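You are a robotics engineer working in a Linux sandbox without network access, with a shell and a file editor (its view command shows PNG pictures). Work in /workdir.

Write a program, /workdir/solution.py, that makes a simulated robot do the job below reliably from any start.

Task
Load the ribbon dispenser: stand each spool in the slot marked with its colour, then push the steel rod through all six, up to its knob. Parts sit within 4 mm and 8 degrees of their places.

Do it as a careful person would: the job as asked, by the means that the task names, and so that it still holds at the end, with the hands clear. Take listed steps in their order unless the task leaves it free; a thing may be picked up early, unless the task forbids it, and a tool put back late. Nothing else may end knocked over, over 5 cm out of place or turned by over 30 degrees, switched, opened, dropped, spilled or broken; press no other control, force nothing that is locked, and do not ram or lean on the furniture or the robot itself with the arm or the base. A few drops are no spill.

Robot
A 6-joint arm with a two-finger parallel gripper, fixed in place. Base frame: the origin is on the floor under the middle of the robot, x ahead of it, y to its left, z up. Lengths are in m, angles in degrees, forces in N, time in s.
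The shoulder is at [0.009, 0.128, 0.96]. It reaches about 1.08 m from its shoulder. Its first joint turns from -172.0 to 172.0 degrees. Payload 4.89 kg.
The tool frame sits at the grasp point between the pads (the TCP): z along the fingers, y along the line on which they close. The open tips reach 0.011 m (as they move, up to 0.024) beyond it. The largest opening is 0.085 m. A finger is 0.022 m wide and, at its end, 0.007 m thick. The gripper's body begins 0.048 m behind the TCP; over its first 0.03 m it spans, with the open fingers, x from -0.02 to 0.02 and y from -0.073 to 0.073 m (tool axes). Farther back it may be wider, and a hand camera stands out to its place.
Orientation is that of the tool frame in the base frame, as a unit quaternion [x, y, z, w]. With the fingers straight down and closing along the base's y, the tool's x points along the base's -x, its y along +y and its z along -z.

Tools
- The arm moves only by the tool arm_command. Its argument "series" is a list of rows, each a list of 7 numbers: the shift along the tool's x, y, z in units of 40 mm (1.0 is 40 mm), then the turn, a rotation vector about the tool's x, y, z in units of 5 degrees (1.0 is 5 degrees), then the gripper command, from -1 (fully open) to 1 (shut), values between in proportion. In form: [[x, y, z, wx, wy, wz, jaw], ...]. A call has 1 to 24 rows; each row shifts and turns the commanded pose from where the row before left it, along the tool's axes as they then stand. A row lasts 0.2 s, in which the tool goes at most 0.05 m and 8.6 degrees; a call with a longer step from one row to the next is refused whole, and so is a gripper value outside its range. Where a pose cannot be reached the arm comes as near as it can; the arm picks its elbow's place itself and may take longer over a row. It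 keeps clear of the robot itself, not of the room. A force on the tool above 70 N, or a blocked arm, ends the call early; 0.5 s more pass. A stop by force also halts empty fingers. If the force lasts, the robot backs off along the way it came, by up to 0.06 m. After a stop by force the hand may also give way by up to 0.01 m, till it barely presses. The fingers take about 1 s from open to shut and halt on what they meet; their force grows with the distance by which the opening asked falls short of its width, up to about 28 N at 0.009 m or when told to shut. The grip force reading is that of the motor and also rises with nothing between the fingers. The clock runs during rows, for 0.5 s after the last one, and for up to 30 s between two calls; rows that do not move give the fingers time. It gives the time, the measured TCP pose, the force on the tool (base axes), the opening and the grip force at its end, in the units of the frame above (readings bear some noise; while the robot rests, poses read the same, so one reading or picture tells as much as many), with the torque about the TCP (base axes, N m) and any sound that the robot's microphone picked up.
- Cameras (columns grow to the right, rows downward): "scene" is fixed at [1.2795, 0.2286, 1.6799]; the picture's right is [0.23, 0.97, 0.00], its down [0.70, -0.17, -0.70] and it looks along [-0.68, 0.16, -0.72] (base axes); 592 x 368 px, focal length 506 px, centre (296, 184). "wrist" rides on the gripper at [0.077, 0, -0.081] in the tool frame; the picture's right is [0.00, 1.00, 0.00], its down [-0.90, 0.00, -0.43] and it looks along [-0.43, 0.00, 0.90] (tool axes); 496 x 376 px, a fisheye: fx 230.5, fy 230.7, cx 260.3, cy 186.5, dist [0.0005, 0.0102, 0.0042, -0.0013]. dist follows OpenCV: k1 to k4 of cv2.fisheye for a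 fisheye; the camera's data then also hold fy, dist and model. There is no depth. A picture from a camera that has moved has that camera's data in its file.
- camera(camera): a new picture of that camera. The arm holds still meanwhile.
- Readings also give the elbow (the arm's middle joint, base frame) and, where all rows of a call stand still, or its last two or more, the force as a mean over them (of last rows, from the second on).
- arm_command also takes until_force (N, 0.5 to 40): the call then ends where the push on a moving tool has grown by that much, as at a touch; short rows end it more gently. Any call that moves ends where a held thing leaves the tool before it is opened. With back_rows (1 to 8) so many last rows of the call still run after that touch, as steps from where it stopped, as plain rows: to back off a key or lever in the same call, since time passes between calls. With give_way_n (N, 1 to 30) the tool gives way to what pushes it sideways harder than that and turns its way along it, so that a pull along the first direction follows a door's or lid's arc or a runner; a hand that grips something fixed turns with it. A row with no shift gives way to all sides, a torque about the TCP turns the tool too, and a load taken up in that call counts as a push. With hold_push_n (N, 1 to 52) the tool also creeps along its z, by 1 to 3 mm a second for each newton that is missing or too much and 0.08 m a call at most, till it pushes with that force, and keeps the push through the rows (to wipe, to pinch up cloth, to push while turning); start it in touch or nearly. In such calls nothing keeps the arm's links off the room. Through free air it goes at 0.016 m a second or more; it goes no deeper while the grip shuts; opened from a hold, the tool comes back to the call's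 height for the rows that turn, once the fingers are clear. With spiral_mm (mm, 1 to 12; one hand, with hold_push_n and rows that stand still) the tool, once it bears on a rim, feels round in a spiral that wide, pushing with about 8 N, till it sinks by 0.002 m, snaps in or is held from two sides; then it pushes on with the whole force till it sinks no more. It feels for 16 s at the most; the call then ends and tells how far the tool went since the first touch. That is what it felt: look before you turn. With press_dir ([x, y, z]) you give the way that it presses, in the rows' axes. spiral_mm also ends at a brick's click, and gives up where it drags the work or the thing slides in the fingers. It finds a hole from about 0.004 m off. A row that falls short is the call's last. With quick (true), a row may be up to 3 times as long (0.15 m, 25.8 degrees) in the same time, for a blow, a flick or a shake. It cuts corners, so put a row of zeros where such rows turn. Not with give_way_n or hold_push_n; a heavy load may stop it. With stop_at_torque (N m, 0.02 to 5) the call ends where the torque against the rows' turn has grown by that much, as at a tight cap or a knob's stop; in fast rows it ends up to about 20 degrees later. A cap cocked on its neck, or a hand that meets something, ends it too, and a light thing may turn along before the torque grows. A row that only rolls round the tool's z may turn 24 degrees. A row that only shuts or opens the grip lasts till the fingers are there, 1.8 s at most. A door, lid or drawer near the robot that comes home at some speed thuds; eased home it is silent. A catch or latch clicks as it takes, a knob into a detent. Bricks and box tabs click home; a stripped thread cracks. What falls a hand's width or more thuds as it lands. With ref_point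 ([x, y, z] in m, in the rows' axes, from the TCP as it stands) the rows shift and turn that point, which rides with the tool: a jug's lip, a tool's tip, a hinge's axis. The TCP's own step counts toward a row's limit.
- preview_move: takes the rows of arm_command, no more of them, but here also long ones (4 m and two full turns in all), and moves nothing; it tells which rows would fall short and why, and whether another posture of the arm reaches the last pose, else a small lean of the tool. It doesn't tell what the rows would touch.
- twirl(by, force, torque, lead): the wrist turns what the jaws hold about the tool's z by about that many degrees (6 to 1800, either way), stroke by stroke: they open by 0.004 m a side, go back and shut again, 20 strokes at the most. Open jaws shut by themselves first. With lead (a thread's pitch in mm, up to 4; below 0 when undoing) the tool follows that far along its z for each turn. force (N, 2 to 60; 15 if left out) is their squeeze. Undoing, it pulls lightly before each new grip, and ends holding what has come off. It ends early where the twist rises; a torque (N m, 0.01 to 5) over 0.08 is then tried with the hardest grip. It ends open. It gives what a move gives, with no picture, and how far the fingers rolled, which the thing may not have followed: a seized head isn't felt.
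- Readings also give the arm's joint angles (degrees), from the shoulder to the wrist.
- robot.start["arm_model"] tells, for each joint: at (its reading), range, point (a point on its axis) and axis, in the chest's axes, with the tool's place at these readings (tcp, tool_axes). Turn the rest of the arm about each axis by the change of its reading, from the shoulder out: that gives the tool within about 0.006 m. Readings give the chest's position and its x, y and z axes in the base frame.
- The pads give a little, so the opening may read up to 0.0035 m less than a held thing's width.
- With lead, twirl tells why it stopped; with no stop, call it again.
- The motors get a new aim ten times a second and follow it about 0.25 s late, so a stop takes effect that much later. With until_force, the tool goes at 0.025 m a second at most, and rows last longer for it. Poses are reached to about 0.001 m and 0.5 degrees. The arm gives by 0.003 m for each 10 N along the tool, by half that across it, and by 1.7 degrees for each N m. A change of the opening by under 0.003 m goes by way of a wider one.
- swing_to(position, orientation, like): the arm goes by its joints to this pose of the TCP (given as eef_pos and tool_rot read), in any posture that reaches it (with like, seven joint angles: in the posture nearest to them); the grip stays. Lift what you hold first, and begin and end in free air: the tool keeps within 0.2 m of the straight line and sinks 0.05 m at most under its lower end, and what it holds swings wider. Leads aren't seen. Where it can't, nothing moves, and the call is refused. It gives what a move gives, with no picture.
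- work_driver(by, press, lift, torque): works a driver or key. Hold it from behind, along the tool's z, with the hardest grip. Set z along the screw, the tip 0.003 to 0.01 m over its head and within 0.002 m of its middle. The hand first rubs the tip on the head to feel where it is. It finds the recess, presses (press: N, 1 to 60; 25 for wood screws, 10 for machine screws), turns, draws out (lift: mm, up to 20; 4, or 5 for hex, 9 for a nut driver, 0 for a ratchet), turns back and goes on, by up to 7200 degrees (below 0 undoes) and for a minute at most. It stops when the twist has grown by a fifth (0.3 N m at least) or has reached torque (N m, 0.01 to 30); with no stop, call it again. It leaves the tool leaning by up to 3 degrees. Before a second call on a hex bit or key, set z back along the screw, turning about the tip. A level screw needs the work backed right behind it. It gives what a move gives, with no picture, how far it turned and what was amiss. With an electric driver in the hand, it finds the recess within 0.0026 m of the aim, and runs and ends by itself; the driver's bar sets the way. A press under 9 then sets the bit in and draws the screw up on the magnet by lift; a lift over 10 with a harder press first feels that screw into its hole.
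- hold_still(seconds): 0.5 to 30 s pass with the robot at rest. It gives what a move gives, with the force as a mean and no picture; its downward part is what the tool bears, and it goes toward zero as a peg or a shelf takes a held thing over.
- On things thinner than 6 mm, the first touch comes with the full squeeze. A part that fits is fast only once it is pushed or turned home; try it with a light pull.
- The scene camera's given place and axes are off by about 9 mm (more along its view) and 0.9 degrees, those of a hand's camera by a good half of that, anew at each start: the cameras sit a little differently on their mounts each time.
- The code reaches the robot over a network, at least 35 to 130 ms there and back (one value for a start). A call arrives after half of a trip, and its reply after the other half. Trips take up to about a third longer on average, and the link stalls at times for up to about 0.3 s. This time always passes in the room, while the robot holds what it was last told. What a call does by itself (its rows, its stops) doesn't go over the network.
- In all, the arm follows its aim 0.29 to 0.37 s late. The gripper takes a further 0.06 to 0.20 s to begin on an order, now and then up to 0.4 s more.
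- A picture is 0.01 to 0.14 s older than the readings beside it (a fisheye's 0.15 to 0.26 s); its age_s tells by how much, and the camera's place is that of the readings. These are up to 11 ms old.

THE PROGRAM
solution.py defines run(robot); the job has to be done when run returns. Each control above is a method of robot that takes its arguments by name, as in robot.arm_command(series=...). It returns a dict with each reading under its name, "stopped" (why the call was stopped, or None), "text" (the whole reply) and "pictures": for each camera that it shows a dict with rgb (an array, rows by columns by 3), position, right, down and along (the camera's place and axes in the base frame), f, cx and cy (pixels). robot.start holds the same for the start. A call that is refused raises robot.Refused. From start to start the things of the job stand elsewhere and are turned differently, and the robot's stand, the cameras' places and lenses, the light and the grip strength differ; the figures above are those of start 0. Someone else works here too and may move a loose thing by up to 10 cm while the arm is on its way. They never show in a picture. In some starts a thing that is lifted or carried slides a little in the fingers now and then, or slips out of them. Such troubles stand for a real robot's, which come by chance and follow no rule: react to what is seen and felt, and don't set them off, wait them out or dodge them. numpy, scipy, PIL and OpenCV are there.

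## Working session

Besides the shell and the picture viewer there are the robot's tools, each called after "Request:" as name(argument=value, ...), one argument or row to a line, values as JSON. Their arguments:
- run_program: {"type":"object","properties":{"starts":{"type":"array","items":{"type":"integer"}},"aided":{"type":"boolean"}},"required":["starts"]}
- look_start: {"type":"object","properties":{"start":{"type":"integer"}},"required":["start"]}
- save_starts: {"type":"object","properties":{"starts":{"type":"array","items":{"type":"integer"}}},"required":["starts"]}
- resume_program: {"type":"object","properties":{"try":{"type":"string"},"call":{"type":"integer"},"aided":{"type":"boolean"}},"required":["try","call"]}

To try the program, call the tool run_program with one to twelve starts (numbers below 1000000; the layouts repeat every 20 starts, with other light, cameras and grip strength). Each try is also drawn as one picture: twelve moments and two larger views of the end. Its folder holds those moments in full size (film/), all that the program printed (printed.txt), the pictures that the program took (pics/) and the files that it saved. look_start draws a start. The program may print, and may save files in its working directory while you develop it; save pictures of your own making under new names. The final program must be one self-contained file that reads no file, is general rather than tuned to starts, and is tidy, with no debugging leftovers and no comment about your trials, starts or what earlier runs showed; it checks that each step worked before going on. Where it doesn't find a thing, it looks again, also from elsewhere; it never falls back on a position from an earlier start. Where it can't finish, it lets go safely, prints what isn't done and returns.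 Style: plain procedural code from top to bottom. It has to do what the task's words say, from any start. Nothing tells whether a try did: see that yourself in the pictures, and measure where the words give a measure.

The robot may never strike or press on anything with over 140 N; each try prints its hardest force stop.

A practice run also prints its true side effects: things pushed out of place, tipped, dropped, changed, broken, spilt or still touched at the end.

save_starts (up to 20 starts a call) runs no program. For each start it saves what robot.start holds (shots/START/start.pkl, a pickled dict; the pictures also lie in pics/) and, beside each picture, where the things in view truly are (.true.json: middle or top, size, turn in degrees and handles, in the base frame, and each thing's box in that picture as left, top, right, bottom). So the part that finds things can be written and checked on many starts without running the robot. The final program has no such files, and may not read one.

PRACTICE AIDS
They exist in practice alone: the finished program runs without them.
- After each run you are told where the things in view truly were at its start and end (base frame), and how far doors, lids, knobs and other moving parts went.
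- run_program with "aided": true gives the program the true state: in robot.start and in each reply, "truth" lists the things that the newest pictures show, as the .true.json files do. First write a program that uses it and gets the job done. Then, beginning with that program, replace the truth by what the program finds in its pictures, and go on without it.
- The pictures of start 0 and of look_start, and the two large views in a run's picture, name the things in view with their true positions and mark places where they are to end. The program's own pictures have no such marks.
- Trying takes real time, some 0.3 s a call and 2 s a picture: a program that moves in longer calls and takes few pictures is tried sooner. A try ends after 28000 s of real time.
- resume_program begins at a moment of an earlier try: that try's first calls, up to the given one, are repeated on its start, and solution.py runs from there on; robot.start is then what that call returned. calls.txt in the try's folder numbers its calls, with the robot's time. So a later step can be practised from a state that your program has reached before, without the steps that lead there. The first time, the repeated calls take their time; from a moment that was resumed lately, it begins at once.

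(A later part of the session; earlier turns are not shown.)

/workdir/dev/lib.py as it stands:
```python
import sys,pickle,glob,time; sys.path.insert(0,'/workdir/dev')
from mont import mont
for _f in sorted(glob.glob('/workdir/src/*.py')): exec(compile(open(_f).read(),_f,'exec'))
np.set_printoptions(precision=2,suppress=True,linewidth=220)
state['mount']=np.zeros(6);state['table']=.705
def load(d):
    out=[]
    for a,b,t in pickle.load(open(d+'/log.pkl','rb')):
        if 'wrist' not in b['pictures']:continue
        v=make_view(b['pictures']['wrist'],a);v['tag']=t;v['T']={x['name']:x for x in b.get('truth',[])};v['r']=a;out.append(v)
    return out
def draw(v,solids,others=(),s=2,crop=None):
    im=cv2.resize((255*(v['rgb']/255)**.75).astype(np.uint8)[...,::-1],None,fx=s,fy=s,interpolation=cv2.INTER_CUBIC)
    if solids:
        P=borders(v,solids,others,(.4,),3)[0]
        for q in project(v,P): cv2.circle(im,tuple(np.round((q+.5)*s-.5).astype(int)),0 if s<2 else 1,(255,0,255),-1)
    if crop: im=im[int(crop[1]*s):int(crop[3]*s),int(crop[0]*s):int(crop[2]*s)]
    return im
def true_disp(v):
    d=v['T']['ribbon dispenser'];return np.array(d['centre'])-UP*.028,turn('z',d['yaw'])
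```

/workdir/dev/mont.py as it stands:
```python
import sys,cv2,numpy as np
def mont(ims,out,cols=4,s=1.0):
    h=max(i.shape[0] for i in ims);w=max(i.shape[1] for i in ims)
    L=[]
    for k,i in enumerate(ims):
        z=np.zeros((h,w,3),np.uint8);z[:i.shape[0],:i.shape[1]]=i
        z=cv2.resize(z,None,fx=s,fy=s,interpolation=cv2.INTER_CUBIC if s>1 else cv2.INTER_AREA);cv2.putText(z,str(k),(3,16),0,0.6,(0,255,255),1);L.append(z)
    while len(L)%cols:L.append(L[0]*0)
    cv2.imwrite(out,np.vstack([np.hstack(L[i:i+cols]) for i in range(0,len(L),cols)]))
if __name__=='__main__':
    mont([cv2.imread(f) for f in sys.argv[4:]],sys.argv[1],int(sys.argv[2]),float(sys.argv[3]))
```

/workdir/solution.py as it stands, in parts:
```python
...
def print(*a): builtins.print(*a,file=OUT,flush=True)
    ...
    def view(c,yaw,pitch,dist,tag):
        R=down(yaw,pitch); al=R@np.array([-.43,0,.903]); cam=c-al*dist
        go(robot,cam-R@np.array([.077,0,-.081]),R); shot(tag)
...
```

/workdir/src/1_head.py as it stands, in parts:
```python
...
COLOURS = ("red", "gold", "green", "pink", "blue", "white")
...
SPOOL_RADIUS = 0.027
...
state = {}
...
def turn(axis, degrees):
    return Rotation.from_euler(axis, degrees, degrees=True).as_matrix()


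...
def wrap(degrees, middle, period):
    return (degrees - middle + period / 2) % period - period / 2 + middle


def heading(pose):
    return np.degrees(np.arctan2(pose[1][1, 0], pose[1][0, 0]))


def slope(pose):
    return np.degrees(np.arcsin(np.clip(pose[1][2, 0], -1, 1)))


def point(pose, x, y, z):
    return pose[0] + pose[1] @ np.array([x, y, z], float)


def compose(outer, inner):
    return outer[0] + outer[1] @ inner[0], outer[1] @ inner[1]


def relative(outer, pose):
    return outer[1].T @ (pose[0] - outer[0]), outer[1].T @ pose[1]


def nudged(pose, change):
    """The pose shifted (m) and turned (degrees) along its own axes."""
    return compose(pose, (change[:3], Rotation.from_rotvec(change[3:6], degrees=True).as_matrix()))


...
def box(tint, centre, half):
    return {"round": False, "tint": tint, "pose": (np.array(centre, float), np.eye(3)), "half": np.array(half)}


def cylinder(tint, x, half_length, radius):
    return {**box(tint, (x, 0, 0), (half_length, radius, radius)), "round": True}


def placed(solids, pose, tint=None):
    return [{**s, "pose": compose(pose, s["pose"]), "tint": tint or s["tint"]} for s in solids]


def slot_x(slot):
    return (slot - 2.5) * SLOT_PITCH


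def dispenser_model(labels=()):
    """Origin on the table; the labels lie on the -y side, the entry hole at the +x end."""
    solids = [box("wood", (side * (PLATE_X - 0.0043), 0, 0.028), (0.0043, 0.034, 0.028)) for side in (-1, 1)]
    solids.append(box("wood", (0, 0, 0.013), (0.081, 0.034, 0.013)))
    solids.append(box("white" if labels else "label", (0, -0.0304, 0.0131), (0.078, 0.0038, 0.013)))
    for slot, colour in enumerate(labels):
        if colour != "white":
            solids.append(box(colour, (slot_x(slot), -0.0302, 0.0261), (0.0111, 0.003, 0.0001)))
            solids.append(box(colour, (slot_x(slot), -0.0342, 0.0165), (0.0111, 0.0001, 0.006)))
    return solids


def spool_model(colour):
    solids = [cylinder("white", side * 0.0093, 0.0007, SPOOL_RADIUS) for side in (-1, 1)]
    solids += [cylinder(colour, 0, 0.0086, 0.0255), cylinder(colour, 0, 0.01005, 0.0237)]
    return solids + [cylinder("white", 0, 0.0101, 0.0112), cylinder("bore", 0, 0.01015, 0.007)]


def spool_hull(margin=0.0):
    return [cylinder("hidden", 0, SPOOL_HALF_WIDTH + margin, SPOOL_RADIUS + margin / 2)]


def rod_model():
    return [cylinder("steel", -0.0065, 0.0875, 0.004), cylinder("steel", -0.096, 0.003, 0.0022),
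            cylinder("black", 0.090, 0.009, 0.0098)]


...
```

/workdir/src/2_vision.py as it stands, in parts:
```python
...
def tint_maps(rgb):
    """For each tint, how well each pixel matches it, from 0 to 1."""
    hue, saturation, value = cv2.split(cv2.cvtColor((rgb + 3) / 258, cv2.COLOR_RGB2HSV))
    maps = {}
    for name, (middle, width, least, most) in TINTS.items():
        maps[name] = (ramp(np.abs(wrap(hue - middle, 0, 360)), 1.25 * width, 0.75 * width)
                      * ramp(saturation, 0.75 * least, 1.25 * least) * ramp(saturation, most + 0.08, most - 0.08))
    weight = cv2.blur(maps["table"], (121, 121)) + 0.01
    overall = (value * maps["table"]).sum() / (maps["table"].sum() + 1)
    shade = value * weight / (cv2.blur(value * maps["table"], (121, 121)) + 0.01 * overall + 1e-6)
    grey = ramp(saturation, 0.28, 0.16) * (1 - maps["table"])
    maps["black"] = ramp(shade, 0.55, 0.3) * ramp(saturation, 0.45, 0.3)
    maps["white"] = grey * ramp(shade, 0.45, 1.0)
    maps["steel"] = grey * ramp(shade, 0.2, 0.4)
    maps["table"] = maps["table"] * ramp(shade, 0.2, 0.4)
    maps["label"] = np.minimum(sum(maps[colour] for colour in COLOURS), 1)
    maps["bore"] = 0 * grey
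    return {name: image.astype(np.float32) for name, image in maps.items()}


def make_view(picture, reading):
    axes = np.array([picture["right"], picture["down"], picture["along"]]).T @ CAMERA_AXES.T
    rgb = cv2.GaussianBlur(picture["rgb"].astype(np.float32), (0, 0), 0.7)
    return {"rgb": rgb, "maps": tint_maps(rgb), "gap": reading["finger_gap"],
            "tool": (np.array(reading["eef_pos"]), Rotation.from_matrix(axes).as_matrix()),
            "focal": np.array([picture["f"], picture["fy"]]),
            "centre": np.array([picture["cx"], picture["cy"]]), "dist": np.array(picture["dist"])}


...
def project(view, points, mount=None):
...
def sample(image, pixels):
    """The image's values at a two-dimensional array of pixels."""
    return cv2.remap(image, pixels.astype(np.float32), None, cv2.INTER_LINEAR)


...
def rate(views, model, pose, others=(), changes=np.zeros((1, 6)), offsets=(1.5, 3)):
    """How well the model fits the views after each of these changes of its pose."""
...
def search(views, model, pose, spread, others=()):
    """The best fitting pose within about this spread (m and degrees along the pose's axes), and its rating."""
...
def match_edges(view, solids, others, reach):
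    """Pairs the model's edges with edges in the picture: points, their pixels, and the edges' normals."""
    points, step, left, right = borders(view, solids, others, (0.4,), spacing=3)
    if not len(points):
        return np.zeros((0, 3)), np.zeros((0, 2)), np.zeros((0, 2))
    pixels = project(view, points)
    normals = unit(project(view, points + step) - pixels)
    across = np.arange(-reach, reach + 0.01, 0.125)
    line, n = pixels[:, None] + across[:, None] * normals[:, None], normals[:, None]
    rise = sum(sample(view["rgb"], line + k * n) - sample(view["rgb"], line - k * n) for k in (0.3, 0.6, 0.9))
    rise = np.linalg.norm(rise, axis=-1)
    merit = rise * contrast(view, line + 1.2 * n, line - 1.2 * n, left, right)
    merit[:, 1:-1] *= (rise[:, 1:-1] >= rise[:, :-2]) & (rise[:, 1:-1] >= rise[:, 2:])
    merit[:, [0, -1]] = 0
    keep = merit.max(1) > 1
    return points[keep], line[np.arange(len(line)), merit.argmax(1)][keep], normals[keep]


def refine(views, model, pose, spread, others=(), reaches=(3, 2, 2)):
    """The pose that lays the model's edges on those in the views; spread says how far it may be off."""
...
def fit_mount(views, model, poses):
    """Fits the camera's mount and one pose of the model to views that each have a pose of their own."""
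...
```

View /tmp/v.png

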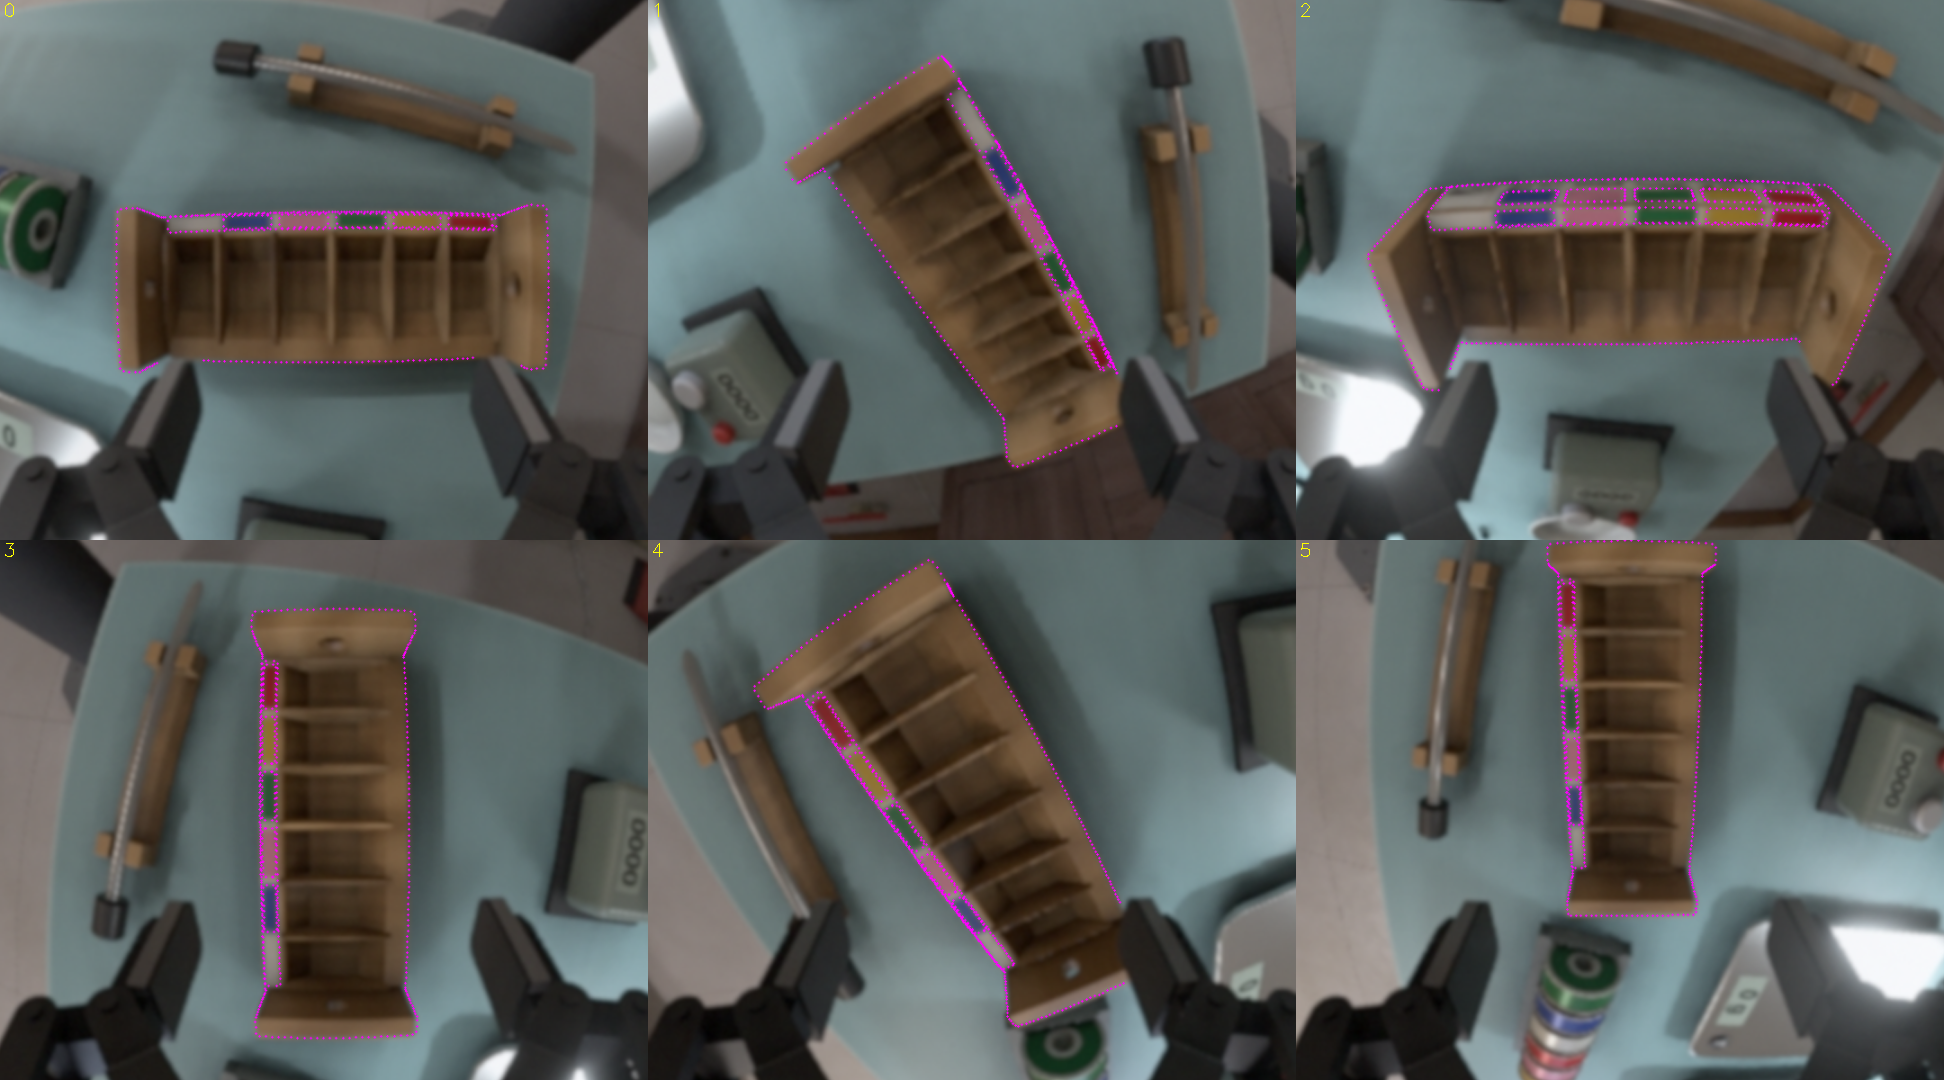

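```bash
cd /workdir; cat > /tmp/c.py <<'E'
exec(open('/workdir/dev/lib.py').read())
cal=pickle.load(open('/tmp/cal.pkl','rb'));G={}
m=dispenser_model(COLOURS)
for s in range(12):
    V=load(f'runs/005_start{s}');state['mount'],q=cal[s]
    for v in V[1:7]:
        P,px,n=match_edges(v,placed(m,q),(),2)
        L=(P-q[0])@q[1];r=((px-project(v,P))*n).sum(1)
        J=np.stack([((project(v,P+q[1][:,k]*1e-3)-project(v,P))*n).sum(1) for k in range(3)],1)
        for l,j,e in zip(L,J,r):
            k=np.argmin(abs(j));key=np.round(l*1000,1).tolist();key[k]=None;j=j.copy();j[k]=0
            if key[0] is not None and abs(key[0])<77.5: key[0]='L%.1f'%((key[0]%26)-13)
            G.setdefault(tuple(key),[]).append(np.r_[j,e])
for k,a in sorted(G.items(),key=str):
    a=np.array(a)
    if len(a)>150: x=np.linalg.solve(a[:,:3].T@a[:,:3]+np.eye(3)*2,a[:,:3].T@a[:,3]);print(k,len(a),x,round(np.std(a[:,3]-a[:,:3]@x),2))
E
OMP_NUM_THREADS=1 python /tmp/c.py
```

```text
('L-11.1', -34.1, None) 188 [ 0.15 -0.33  0.  ] 0.64
('L-11.1', -34.3, None) 292 [ 0.14 -0.03  0.  ] 0.7
('L-11.1', None, 26.0) 731 [-0.02  0.    0.07] 0.61
('L-11.1', None, 26.2) 731 [-0.04  0.   -0.15] 0.6
('L11.1', -34.1, None) 190 [ 0.07 -0.46  0.  ] 0.55
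('L11.1', -34.3, None) 324 [ 0.09 -0.01  0.  ] 0.54
('L11.1', None, 26.0) 735 [0.02 0.   0.4 ] 0.53
('L11.1', None, 26.2) 735 [0.02 0.   0.2 ] 0.52
(-78.0, None, 26.1) 158 [-0.33  0.    0.25] 0.58
(-80.9, -34.0, None) 581 [0.4  0.36 0.  ] 0.45
(-80.9, 34.0, None) 673 [ 0.2  -0.08  0.  ] 0.36
(-89.5, -34.0, None) 199 [-0.69  0.49  0.  ] 0.34
(-89.5, 34.0, None) 263 [-0.17 -0.2   0.  ] 0.56
(-89.5, None, 56.0) 1882 [-0.08  0.    0.19] 0.52
(78.0, -34.2, None) 166 [0.42 0.14 0.  ] 0.5
(78.0, None, 26.1) 167 [0.18 0.   0.28] 0.46
(80.9, -34.0, None) 680 [0.07 0.09 0.  ] 0.43
(80.9, 34.0, None) 538 [-0.36 -0.57  0.  ] 0.48
(89.5, -34.0, None) 373 [-0.27  0.07  0.  ] 0.33
(89.5, None, 56.0) 1861 [0.05 0.   0.2 ] 0.67
(None, -26.6, 26.1) 4119 [0.   0.01 0.05] 0.76
(None, -27.2, 26.0) 2705 [0.   0.27 0.06] 0.64
(None, -27.2, 26.2) 2704 [ 0.    0.27 -0.08] 0.63
(None, -33.2, 26.0) 2923 [ 0.   -0.17  0.28] 0.73
(None, -33.2, 26.2) 2923 [ 0.   -0.16  0.08] 0.73
(None, -34.0, 0.0) 585 [ 0.    0.17 -0.01] 0.59
(None, -34.0, 26.0) 3266 [ 0.   -0.14 -0.44] 0.75
(None, -34.0, 56.0) 310 [ 0.    0.19 -0.23] 0.47
(None, -34.1, 10.5) 354 [ 0.   -0.24  0.12] 0.74
(None, -34.1, 22.5) 345 [ 0.   -0.49 -0.12] 0.52
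(None, -34.2, 0.1) 790 [ 0.    0.38 -0.25] 0.61
(None, -34.2, 26.1) 3253 [ 0.    0.01 -0.6 ] 0.74
(None, -34.3, 10.5) 602 [ 0.    0.29 -0.74] 0.73
(None, -34.3, 22.5) 555 [ 0.   -0.03 -0.74] 0.62
(None, 34.0, 0.0) 768 [ 0.   -0.11  0.43] 0.36
(None, 34.0, 26.0) 3650 [ 0.    0.04 -0.49] 0.28
(None, 34.0, 56.0) 288 [ 0.   -0.28 -0.07] 0.46
```

```bash
cd /workdir; python - <<'E'
s=open('src/1_head.py').read()
s=s.replace('box("wood", (0, 0, 0.013), (0.081, 0.034, 0.013))','box("wood", (0, 0, 0.0128), (0.081, 0.0339, 0.0128))')
s=s.replace('(0, -0.0304, 0.0131), (0.078, 0.0038, 0.013)','(0, -0.0303, 0.0129), (0.0782, 0.0037, 0.0129)')
s=s.replace('(slot_x(slot), -0.0302, 0.0261), (0.0111, 0.003, 0.0001)','(slot_x(slot), -0.0302, 0.0259), (0.0111, 0.0032, 0.0001)')
s=s.replace('(slot_x(slot), -0.0342, 0.0165)','(slot_x(slot), -0.0341, 0.016)')
open('src/1_head.py','w').write(s)
E
cat > /tmp/c.py <<'E'
exec(open('/workdir/dev/lib.py').read())
cal=pickle.load(open('/tmp/cal.pkl','rb'));L=[]
m=dispenser_model(COLOURS)
np.set_printoptions(precision=1)
for s in (2,5,6,8,11):
    V=load(f'runs/005_start{s}');state['mount'],q=cal[s]
    pp=[v for v in V if v['tag']=='prepick'];pl=[v for v in V if v['tag']=='preplace'];pd=[v for v in V if v['tag']=='placed']
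    for k,c in enumerate(COLOURS):
        v=pp[k];hy=wrap(pp[0]['T']['red spool']['yaw']+90,0,180)
        tp={n:(np.array(v['T'][n+' spool']['centre']),turn('z',hy)) for n in COLOURS[k:] if n+' spool' in v['T']}
        oth=sum([placed(spool_hull(),p,'other') for n,p in tp.items() if n!=c],[])
        v['maps']['other']=v['maps']['bore']
        a,r=search([v],spool_model(c),nudged(tp[c],np.array([.003,-.004,0,0,0,5])),[.008,.008,0,0,0,12],oth)
        b=refine([v],spool_model(c),a,[.003,.003,0,0,0,5],oth);e1=relative(tp[c],a);e2=relative(tp[c],b)
        if s==8:L.append(draw(v,placed(spool_model(c),b),oth,3,(210,130,310,230)))
        v=pl[k];nom=compose(v['tool'],(np.array([0,0,.011]),np.eye(3)))
        h,r2=search([v],spool_model(c),nom,[.006,.002,.008,0,6,0]);h=refine([v],spool_model(c),h,[.003,.002,.003,0,5,2]);ih=relative(v['tool'],h)
        e3=v['tool'][1].T@(h[0]-v['T'][c+' spool']['centre'])
        if s==8:L.append(draw(v,placed(spool_model(c),h),(),2,(185,165,335,315)))
        oth=placed(spool_hull(.002),h)+sum([placed(spool_hull(.003),(point(q,slot_x(j),0,.041),q[1])) for j in range(k)],[])
        d=refine([v],m,q,[.003,.003,0,0,0,2],oth);e4=relative(q,d)
        pe=relative(q,compose(pd[k]['tool'],ih))
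        print(s,c[:3],'pick',round(r,2),e1[0][:2]*1000,round(heading(e1),1),e2[0][:2]*1000,round(heading(e2),1),'hand',round(r2,2),e3*1000,round(slope(ih),1),round(heading(ih),1),'disp',round(rate([v],m,d,oth)[0],2),e4[0][:2]*1000,round(heading(e4),2),'at stop',(pe[0]-[slot_x(k),0,.041])*1000)
mont(L,'/tmp/v.png',6)
E
OMP_NUM_THREADS=1 python /tmp/c.py
```

```text
2 red pick 0.48 [0.4 2.1] 3.0 [0.6 0. ] 1.6 hand 0.53 [ 0.7  0.1 -0.7] -0.2 -0.8 disp 0.85 [0.4 0.2] 0.04 at stop [-0.7  1.   0.6]
2 gol pick 0.6 [0.3 0.9] 1.7 [0.7 0.4] 1.3 hand 0.52 [ 0.3 -0.4 -1.5] -0.4 -0.6 disp 0.82 [0.1 0.3] 0.03 at stop [ 3.   2.9 15.5]
2 gre pick 0.47 [0.8 0.4] 0.5 [1.  0.4] 0.7 hand 0.5 [ 0.1 -0.5 -1.2] -0.5 -0.7 disp 0.8 [-0.1  0. ] 0.07 at stop [-0.8 -1.   5.3]
2 pin pick 0.48 [0.  0.3] 2.0 [ 0.2 -0.4] 0.1 hand 0.51 [ 0.1  0.  -1.4] -0.7 -0.7 disp 0.79 [ 0.3 -0.4] -0.09 at stop [-2.1 -2.  13. ]
2 blu pick 0.48 [0.1 1.3] 3.0 [0.4 0.4] 1.1 hand 0.58 [ 0.1 -0.5 -1.4] -0.1 -0.5 disp 0.81 [-0.1 -0.8] 0.07 at stop [ 3.   1.8 15.4]
2 whi pick 0.31 [ 9.1 -4.9] 2.1 [ 8.9 -4.1] 1.7 hand 0.38 [-0.4  0.2 -1.1] -1.1 0.2 disp 0.78 [-0.1 -0.4] -0.5 at stop [-1.3  1.3  1.5]
5 red pick 0.48 [0.8 1.5] 2.1 [1.3 0.1] 0.7 hand 0.53 [ 0.6  0.2 -0.3] -0.5 -0.2 disp 0.82 [ 0.1 -0.2] 0.02 at stop [-0.8  0.1  0.3]
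5 gol pick 0.61 [0.9 1.1] 1.0 [1.1 0.7] 0.1 hand 0.53 [ 0.6  0.3 -1.1] -0.4 0.1 disp 0.8 [ 0.4 -0.3] -0.07 at stop [-0.5 -0.1  0.3]
5 gre pick 0.47 [0.1 1.3] 1.8 [0.1 0.3] 0.5 hand 0.41 [ 0.7 -0.3 -0.5] -0.6 0.0 disp 0.8 [-0.1  0.1] -0.02 at stop [ 1.  -0.1 -0. ]
5 pin pick 0.47 [0.1 1.1] 1.4 [0.3 0.6] 0.8 hand 0.42 [ 0.2  0.3 -1.3] -0.4 0.2 disp 0.78 [0.  0.2] -0.22 at stop [-0.8 -1.6  0.9]
5 blu pick 0.48 [ 0.3 -0.2] 1.1 [ 0.4 -0.7] 0.6 hand 0.48 [ 0.6  0.2 -0.6] -0.0 0.4 disp 0.77 [-0.2  0.2] -0.13 at stop [1.3 0.6 0.3]
5 whi pick 0.28 [0.8 3.3] 3.3 [0.1 2.6] 4.9 hand 0.36 [-0.   0.1  0.3] -0.2 -0.3 disp 0.77 [-0.2  0.2] -0.08 at stop [ 2.3  0.4 14.3]
6 red pick 0.46 [0.  1.4] 3.1 [ 0.5 -0.3] 0.1 hand 0.57 [-0.5  0.2  0.9] -1.2 -0.2 disp 0.71 [ 0.7 -0. ] -0.16 at stop [ 0.5 -1.1 -0.1]
6 gol pick 0.6 [0.7 0.4] 0.5 [ 1.4 -0.3] -0.3 hand 0.55 [-0.2 -0.8  0.6] -1.0 0.2 disp 0.67 [ 0.2 -0.4] -0.4 at stop [ 0.4  1.  -0.1]
6 gre pick 0.42 [0.8 0.5] 1.6 [ 0.7 -0.3] 1.1 hand 0.53 [-0.2  0.3  0.5] -1.3 0.7 disp 0.74 [-0.3  0.1] -0.19 at stop [-0.2 -1.2 -0.3]
6 pin pick 0.49 [0.9 0.2] 0.2 [1.3 0.1] 0.1 hand 0.6 [-0.3 -0.3  0.5] -0.9 0.5 disp 0.74 [-0.  -0.1] -0.2 at stop [-0.3  0.4 -0.1]
6 blu pick 0.44 [0.  1.4] 1.6 [0.5 0.4] 0.1 hand 0.55 [-0.9  0.2  1. ] -1.0 -0.0 disp 0.82 [0.1 0.3] -0.52 at stop [ 1.6  0.5 10.1]
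6 whi pick 0.29 [0.7 3.3] 3.4 [0.4 2.6] 5.7 hand 0.36 [-0.9 -0.1  0.8] -0.4 0.2 disp 0.77 [ 0.5 -0. ] -0.12 at stop [ 1.5 -0.8 -0.8]
8 red pick 0.48 [-0.1  1.9] 1.5 [0.7 0.6] 0.1 hand 0.51 [-0.5  0.1 -0.1] -0.6 0.1 disp 0.67 [ 0.3 -0.4] -0.33 at stop [-0.2 -0.9 -0.6]
8 gol pick 0.62 [0.3 0.2] 0.0 [ 0.9 -0.3] -0.3 hand 0.48 [-0.8  0.1  0.4] -0.5 0.2 disp 0.62 [ 0.3 -0.4] -0.31 at stop [-0.3 -0.3 -0.6]
8 gre pick 0.46 [0.8 1.1] -0.2 [0.7 0.6] -0.2 hand 0.43 [-0.8 -0.2  0.5] -0.9 0.3 disp 0.66 [-0.2 -0.2] -0.34 at stop [-0.4 -0.8 -0.9]
8 pin pick 0.49 [0.1 1.5] 0.4 [0.5 0.5] -0.4 hand 0.5 [-0.1 -0.6  0.5] -0.5 0.0 disp 0.67 [ 0.2 -0. ] -0.24 at stop [-0.3 -1.  -0.3]
8 blu pick 0.49 [0.3 0.9] 1.2 [0.9 0.2] 0.1 hand 0.47 [-0.5  0.2  0.7] -0.9 -0.0 disp 0.7 [-0.1  0.4] -0.14 at stop [ 1.8 -1.  -0.7]
8 whi pick 0.31 [ 5.2 -5.9] -0.7 [ 4.9 -5.1] -0.1 hand 0.4 [-0.6 -0.1  0.9] -1.5 -0.3 disp 0.7 [0.2 0.4] -0.18 at stop [ 3.  -0.4 10. ]
11 red pick 0.5 [-0.4  2.4] 2.7 [0.3 0.6] 0.5 hand 0.59 [ 0.7 -0.2 -0.8] -0.8 -0.0 disp 0.67 [0.3 0.1] -0.18 at stop [-0.8 -0.9  0.5]
11 gol pick 0.65 [0.5 0.3] -0.1 [1.2 0.1] -0.1 hand 0.57 [ 0.3 -0.6 -0.4] -0.9 -1.0 disp 0.71 [0.2 0.4] 0.11 at stop [0.5 0.7 0.6]
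11 gre pick 0.48 [0.5 0.9] 2.6 [ 0.9 -0.2] 0.0 hand 0.51 [-0.2 -0.2 -0.1] -0.0 -0.7 disp 0.73 [-0.4  0.1] -0.18 at stop [-0.5 -0.4  0.5]
11 pin pick 0.5 [0.5 0.8] 1.1 [0.7 0.4] 0.9 hand 0.6 [ 0.5 -0.2 -0.5] -0.6 -0.5 disp 0.74 [-0.1  0.2] -0.14 at stop [-0.3 -0.5  0.3]
11 blu pick 0.53 [0.3 0.5] 2.6 [ 0.5 -0.4] 0.5 hand 0.51 [-0.5 -0.4  0.3] -0.9 -0.4 disp 0.79 [ 0.1 -0.1] -0.06 at stop [ 1.6 -0.6 12.1]
11 whi pick 0.35 [1.6 1.2] 2.0 [0.6 0.7] 2.4 hand 0.35 [-1.6 -1.2  1.5] -1.7 -1.8 disp 0.79 [ 0.5 -0.1] -0.15 at stop [ 0.2 -1.   9.3]
```

View /tmp/v.png

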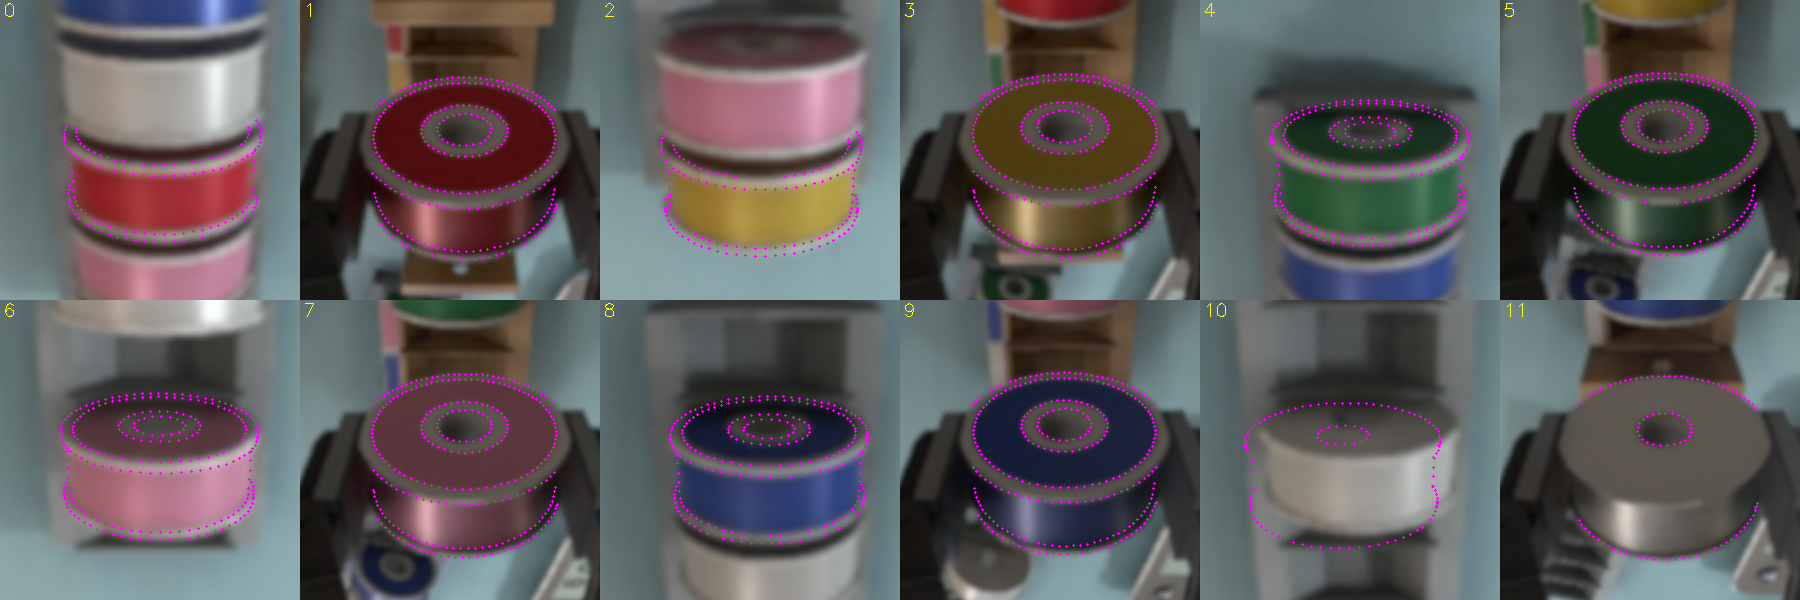

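```bash
cd /workdir; python - <<'E'
s=open('src/1_head.py').read()
s=s.replace('''def spool_hull(''','''def holder_model():
    return [box("grey", (0, 0, 0.0075), (0.080, 0.034, 0.0075))]


def rest_model():
    posts = [box("wood", (x, y, 0.011), (0.006, 0.0047, 0.011)) for x in (-0.053, 0.053) for y in (-0.0092, 0.0092)]
    return [box("wood", (0, 0, 0.004), (0.060, 0.014, 0.004))] + posts


def spool_hull(''')
s=s.replace('"steel"','"grey"')
s=s.replace('''    solids += [cylinder(colour, 0, 0.0086, 0.0255), cylinder(colour, 0, 0.01005, 0.0237)]
    return solids + [cylinder("white", 0, 0.0101, 0.0112), cylinder("bore", 0, 0.01015, 0.007)]
''','''    solids += [cylinder(colour, 0, 0.0086, 0.0255), cylinder("bore", 0, 0.01015, 0.007)]
    if colour == "white":
        return solids + [cylinder("white face", side * 0.01, 0.00005, SPOOL_RADIUS) for side in (-1, 1)]
    return solids + [cylinder(colour, 0, 0.01005, 0.0237), cylinder("white", 0, 0.0101, 0.0112)]
''')
open('src/1_head.py','w').write(s)
s=open('src/2_vision.py').read()
s=s.replace('maps["steel"]','maps["grey"]').replace('maps["white"] = grey','maps["white"] = maps["white face"] = grey')
s=s.replace('''rise = sum(sample(view["rgb"], line + k * n) - sample(view["rgb"], line - k * n) for''','''rise = sum(sample(view["light"], line + k * n) - sample(view["light"], line - k * n) for''')
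s=s.replace('return {"rgb": rgb,','return {"rgb": rgb, "light": cv2.GaussianBlur(100*(picture["rgb"].astype(np.float32)/100)**state.get("g",1), (0, 0), 0.7),')
open('src/2_vision.py','w').write(s)
E
cat > /tmp/c.py <<'E'
exec(open('/workdir/dev/lib.py').read())
cal=pickle.load(open('/tmp/cal.pkl','rb'));L=[]
m=dispenser_model(COLOURS)
np.set_printoptions(precision=1)
state['g']=float(sys.argv[1])
for s in (1,2,5,6,7,8,9,11):
    V=load(f'runs/005_start{s}');state['mount'],q=cal[s]
    q,e=fit_mount(V[1:7],m,[q]*6)
    pl=[v for v in V if v['tag']=='preplace'];E=[]
    for k,c in enumerate(COLOURS):
        v=pl[k];nom=(np.array(v['T'][c+' spool']['centre']),v['tool'][1])
        h=refine([v],spool_model(c),nom,[.003,.002,.003,0,5,2]);ih=relative(v['tool'],h)
        E.append(np.r_[v['tool'][1].T@(h[0]-nom[0])*1000,slope(ih)])
    print(s,'res',round(e,3),'table',round(q[0][2]*1000-705,2),np.mean(E[:5],0),np.std(E[:5],0),'white',E[5],end=' rod ')
    for v in V:
        if v['tag'] in('rodlift','rodabove','rodfront') and v['gap']>.005:
            nom=(np.array(v['T']['steel rod']['centre']),v['tool'][1]@np.diag([-1,1,-1]))
            h=refine([v],rod_model(),nom,[0,.002,.01,0,10,2]);e=relative(nom,h);print(point(e,-.099,0,0)[1:]*1000,end=' ')
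    print()
E
export OMP_NUM_THREADS=1; python /tmp/c.py 1 > /tmp/o1 & python /tmp/c.py 2.2 > /tmp/o2; wait; cat /tmp/o1 /tmp/o2
```

```text
1 res 0.366 table 0.14 [ 0.   0.2 -0.  -0.5] [0.4 0.4 0.2 0.1] white [-0.6 -0.2 -0.4 -1.4] rod [-0.4 -3.3] [0.  1.4] [-0.4  0.6] 
2 res 0.372 table 0.7 [ 0.2 -0.2 -1.  -0.3] [0.2 0.3 0.3 0.2] white [-0.9  0.2 -0.7 -2. ] rod [-1.5 -0.1] [  0.2 -21.9] [-1.6  2.1] 
5 res 0.373 table 0.65 [ 0.5  0.  -0.6 -0.4] [0.2 0.2 0.4 0.2] white [-0.   0.1  0.1 -1. ] rod [ 0.5 -4.6] [0.3 1.8] [0.4 0.1] 
6 res 0.496 table -0.0 [-0.5 -0.2  0.9 -1. ] [0.2 0.4 0.2 0.1] white [-1.1 -0.3  1.  -0.9] rod 
7 res 0.461 table 0.52 [-0.2 -0.7  0.3 -0.7] [0.3 0.3 0.2 0.2] white [-0.6 -0.2  0.7 -0.7] rod [ 0.2 -2.7] [-0.8 -3.5] [-0.8 -3.3] 
8 res 0.491 table 0.33 [-0.6 -0.1  0.6 -0.7] [0.2 0.3 0.2 0.2] white [-1.  -0.1  1.2 -2.4] rod [ 0.4 -2.5] [0.2 2.1] [0.5 2. ] 
9 res 0.38 table -0.33 [-0.4 -0.3  0.5 -0.9] [0.2 0.4 0.4 0.3] white [-0.6 -0.6  2.  -1.5] rod [ 0.7 -3.2] [0.6 3. ] [0.7 2. ] 
11 res 0.494 table 0.27 [ 0.1 -0.3 -0.1 -0.6] [0.4 0.2 0.4 0.3] white [-0.3 -0.2 -0.1 -0.5] rod [-0.3 -2.1] [-1.2 -4. ] [-0.5 -3.5] 
1 res 0.262 table 0.24 [ 0.2  0.1 -0.5 -0.5] [0.3 0.4 0.3 0.1] white [-0.1 -0.3 -1.2 -0.3] rod [-0.5 -1.1] [-0.1  0.1] [-0.6 -0.1] 
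2 res 0.364 table 0.66 [ 0.2 -0.3 -1.2 -0.5] [0.2 0.3 0.3 0.2] white [-0.2 -0.  -1.4 -0.7] rod [-1.5  0.3] [  0.2 -21.8] [-1.6  1.6] 
5 res 0.26 table 0.55 [ 0.5  0.1 -0.8 -0.5] [0.3 0.2 0.3 0.2] white [ 0.2  0.2 -0.5 -0.5] rod [ 0.5 -3.4] [0.4 1.2] [ 0.5 -0.2] 
6 res 0.378 table -0.14 [-0.2  0.1  0.5 -0.8] [0.5 0.4 0.6 0.1] white [-0.5  0.   0.  -0.2] rod 
7 res 0.375 table 0.51 [ 0.  -0.5 -0.2 -0.7] [0.3 0.3 0.3 0.3] white [ 0.1 -0.5 -0.8 -0. ] rod [0.1 1.3] [-0.9 -0.7] [-0.9 -0.7] 
8 res 0.372 table 0.58 [-0.2  0.1 -0.2 -0.5] [0.3 0.3 0.3 0.2] white [ 0.3 -0.1 -0.6 -0.4] rod [0.4 1.6] [0.3 5.6] [0.6 5. ] 
9 res 0.375 table -0.16 [-0.1 -0.1 -0.2 -0.8] [0.2 0.5 0.4 0.3] white [-0.1 -0.5  1.  -0.9] rod [ 0.7 -1.2] [0.7 4.9] [0.7 3.6] 
11 res 0.371 table 0.43 [ 0.1 -0.2 -0.6 -0.6] [0.4 0.1 0.4 0.3] white [-0.  -0.3 -1.  -0.1] rod [ 0.1 -0.3] [-0.8 -1.4] [-0.  -1.1] 
```

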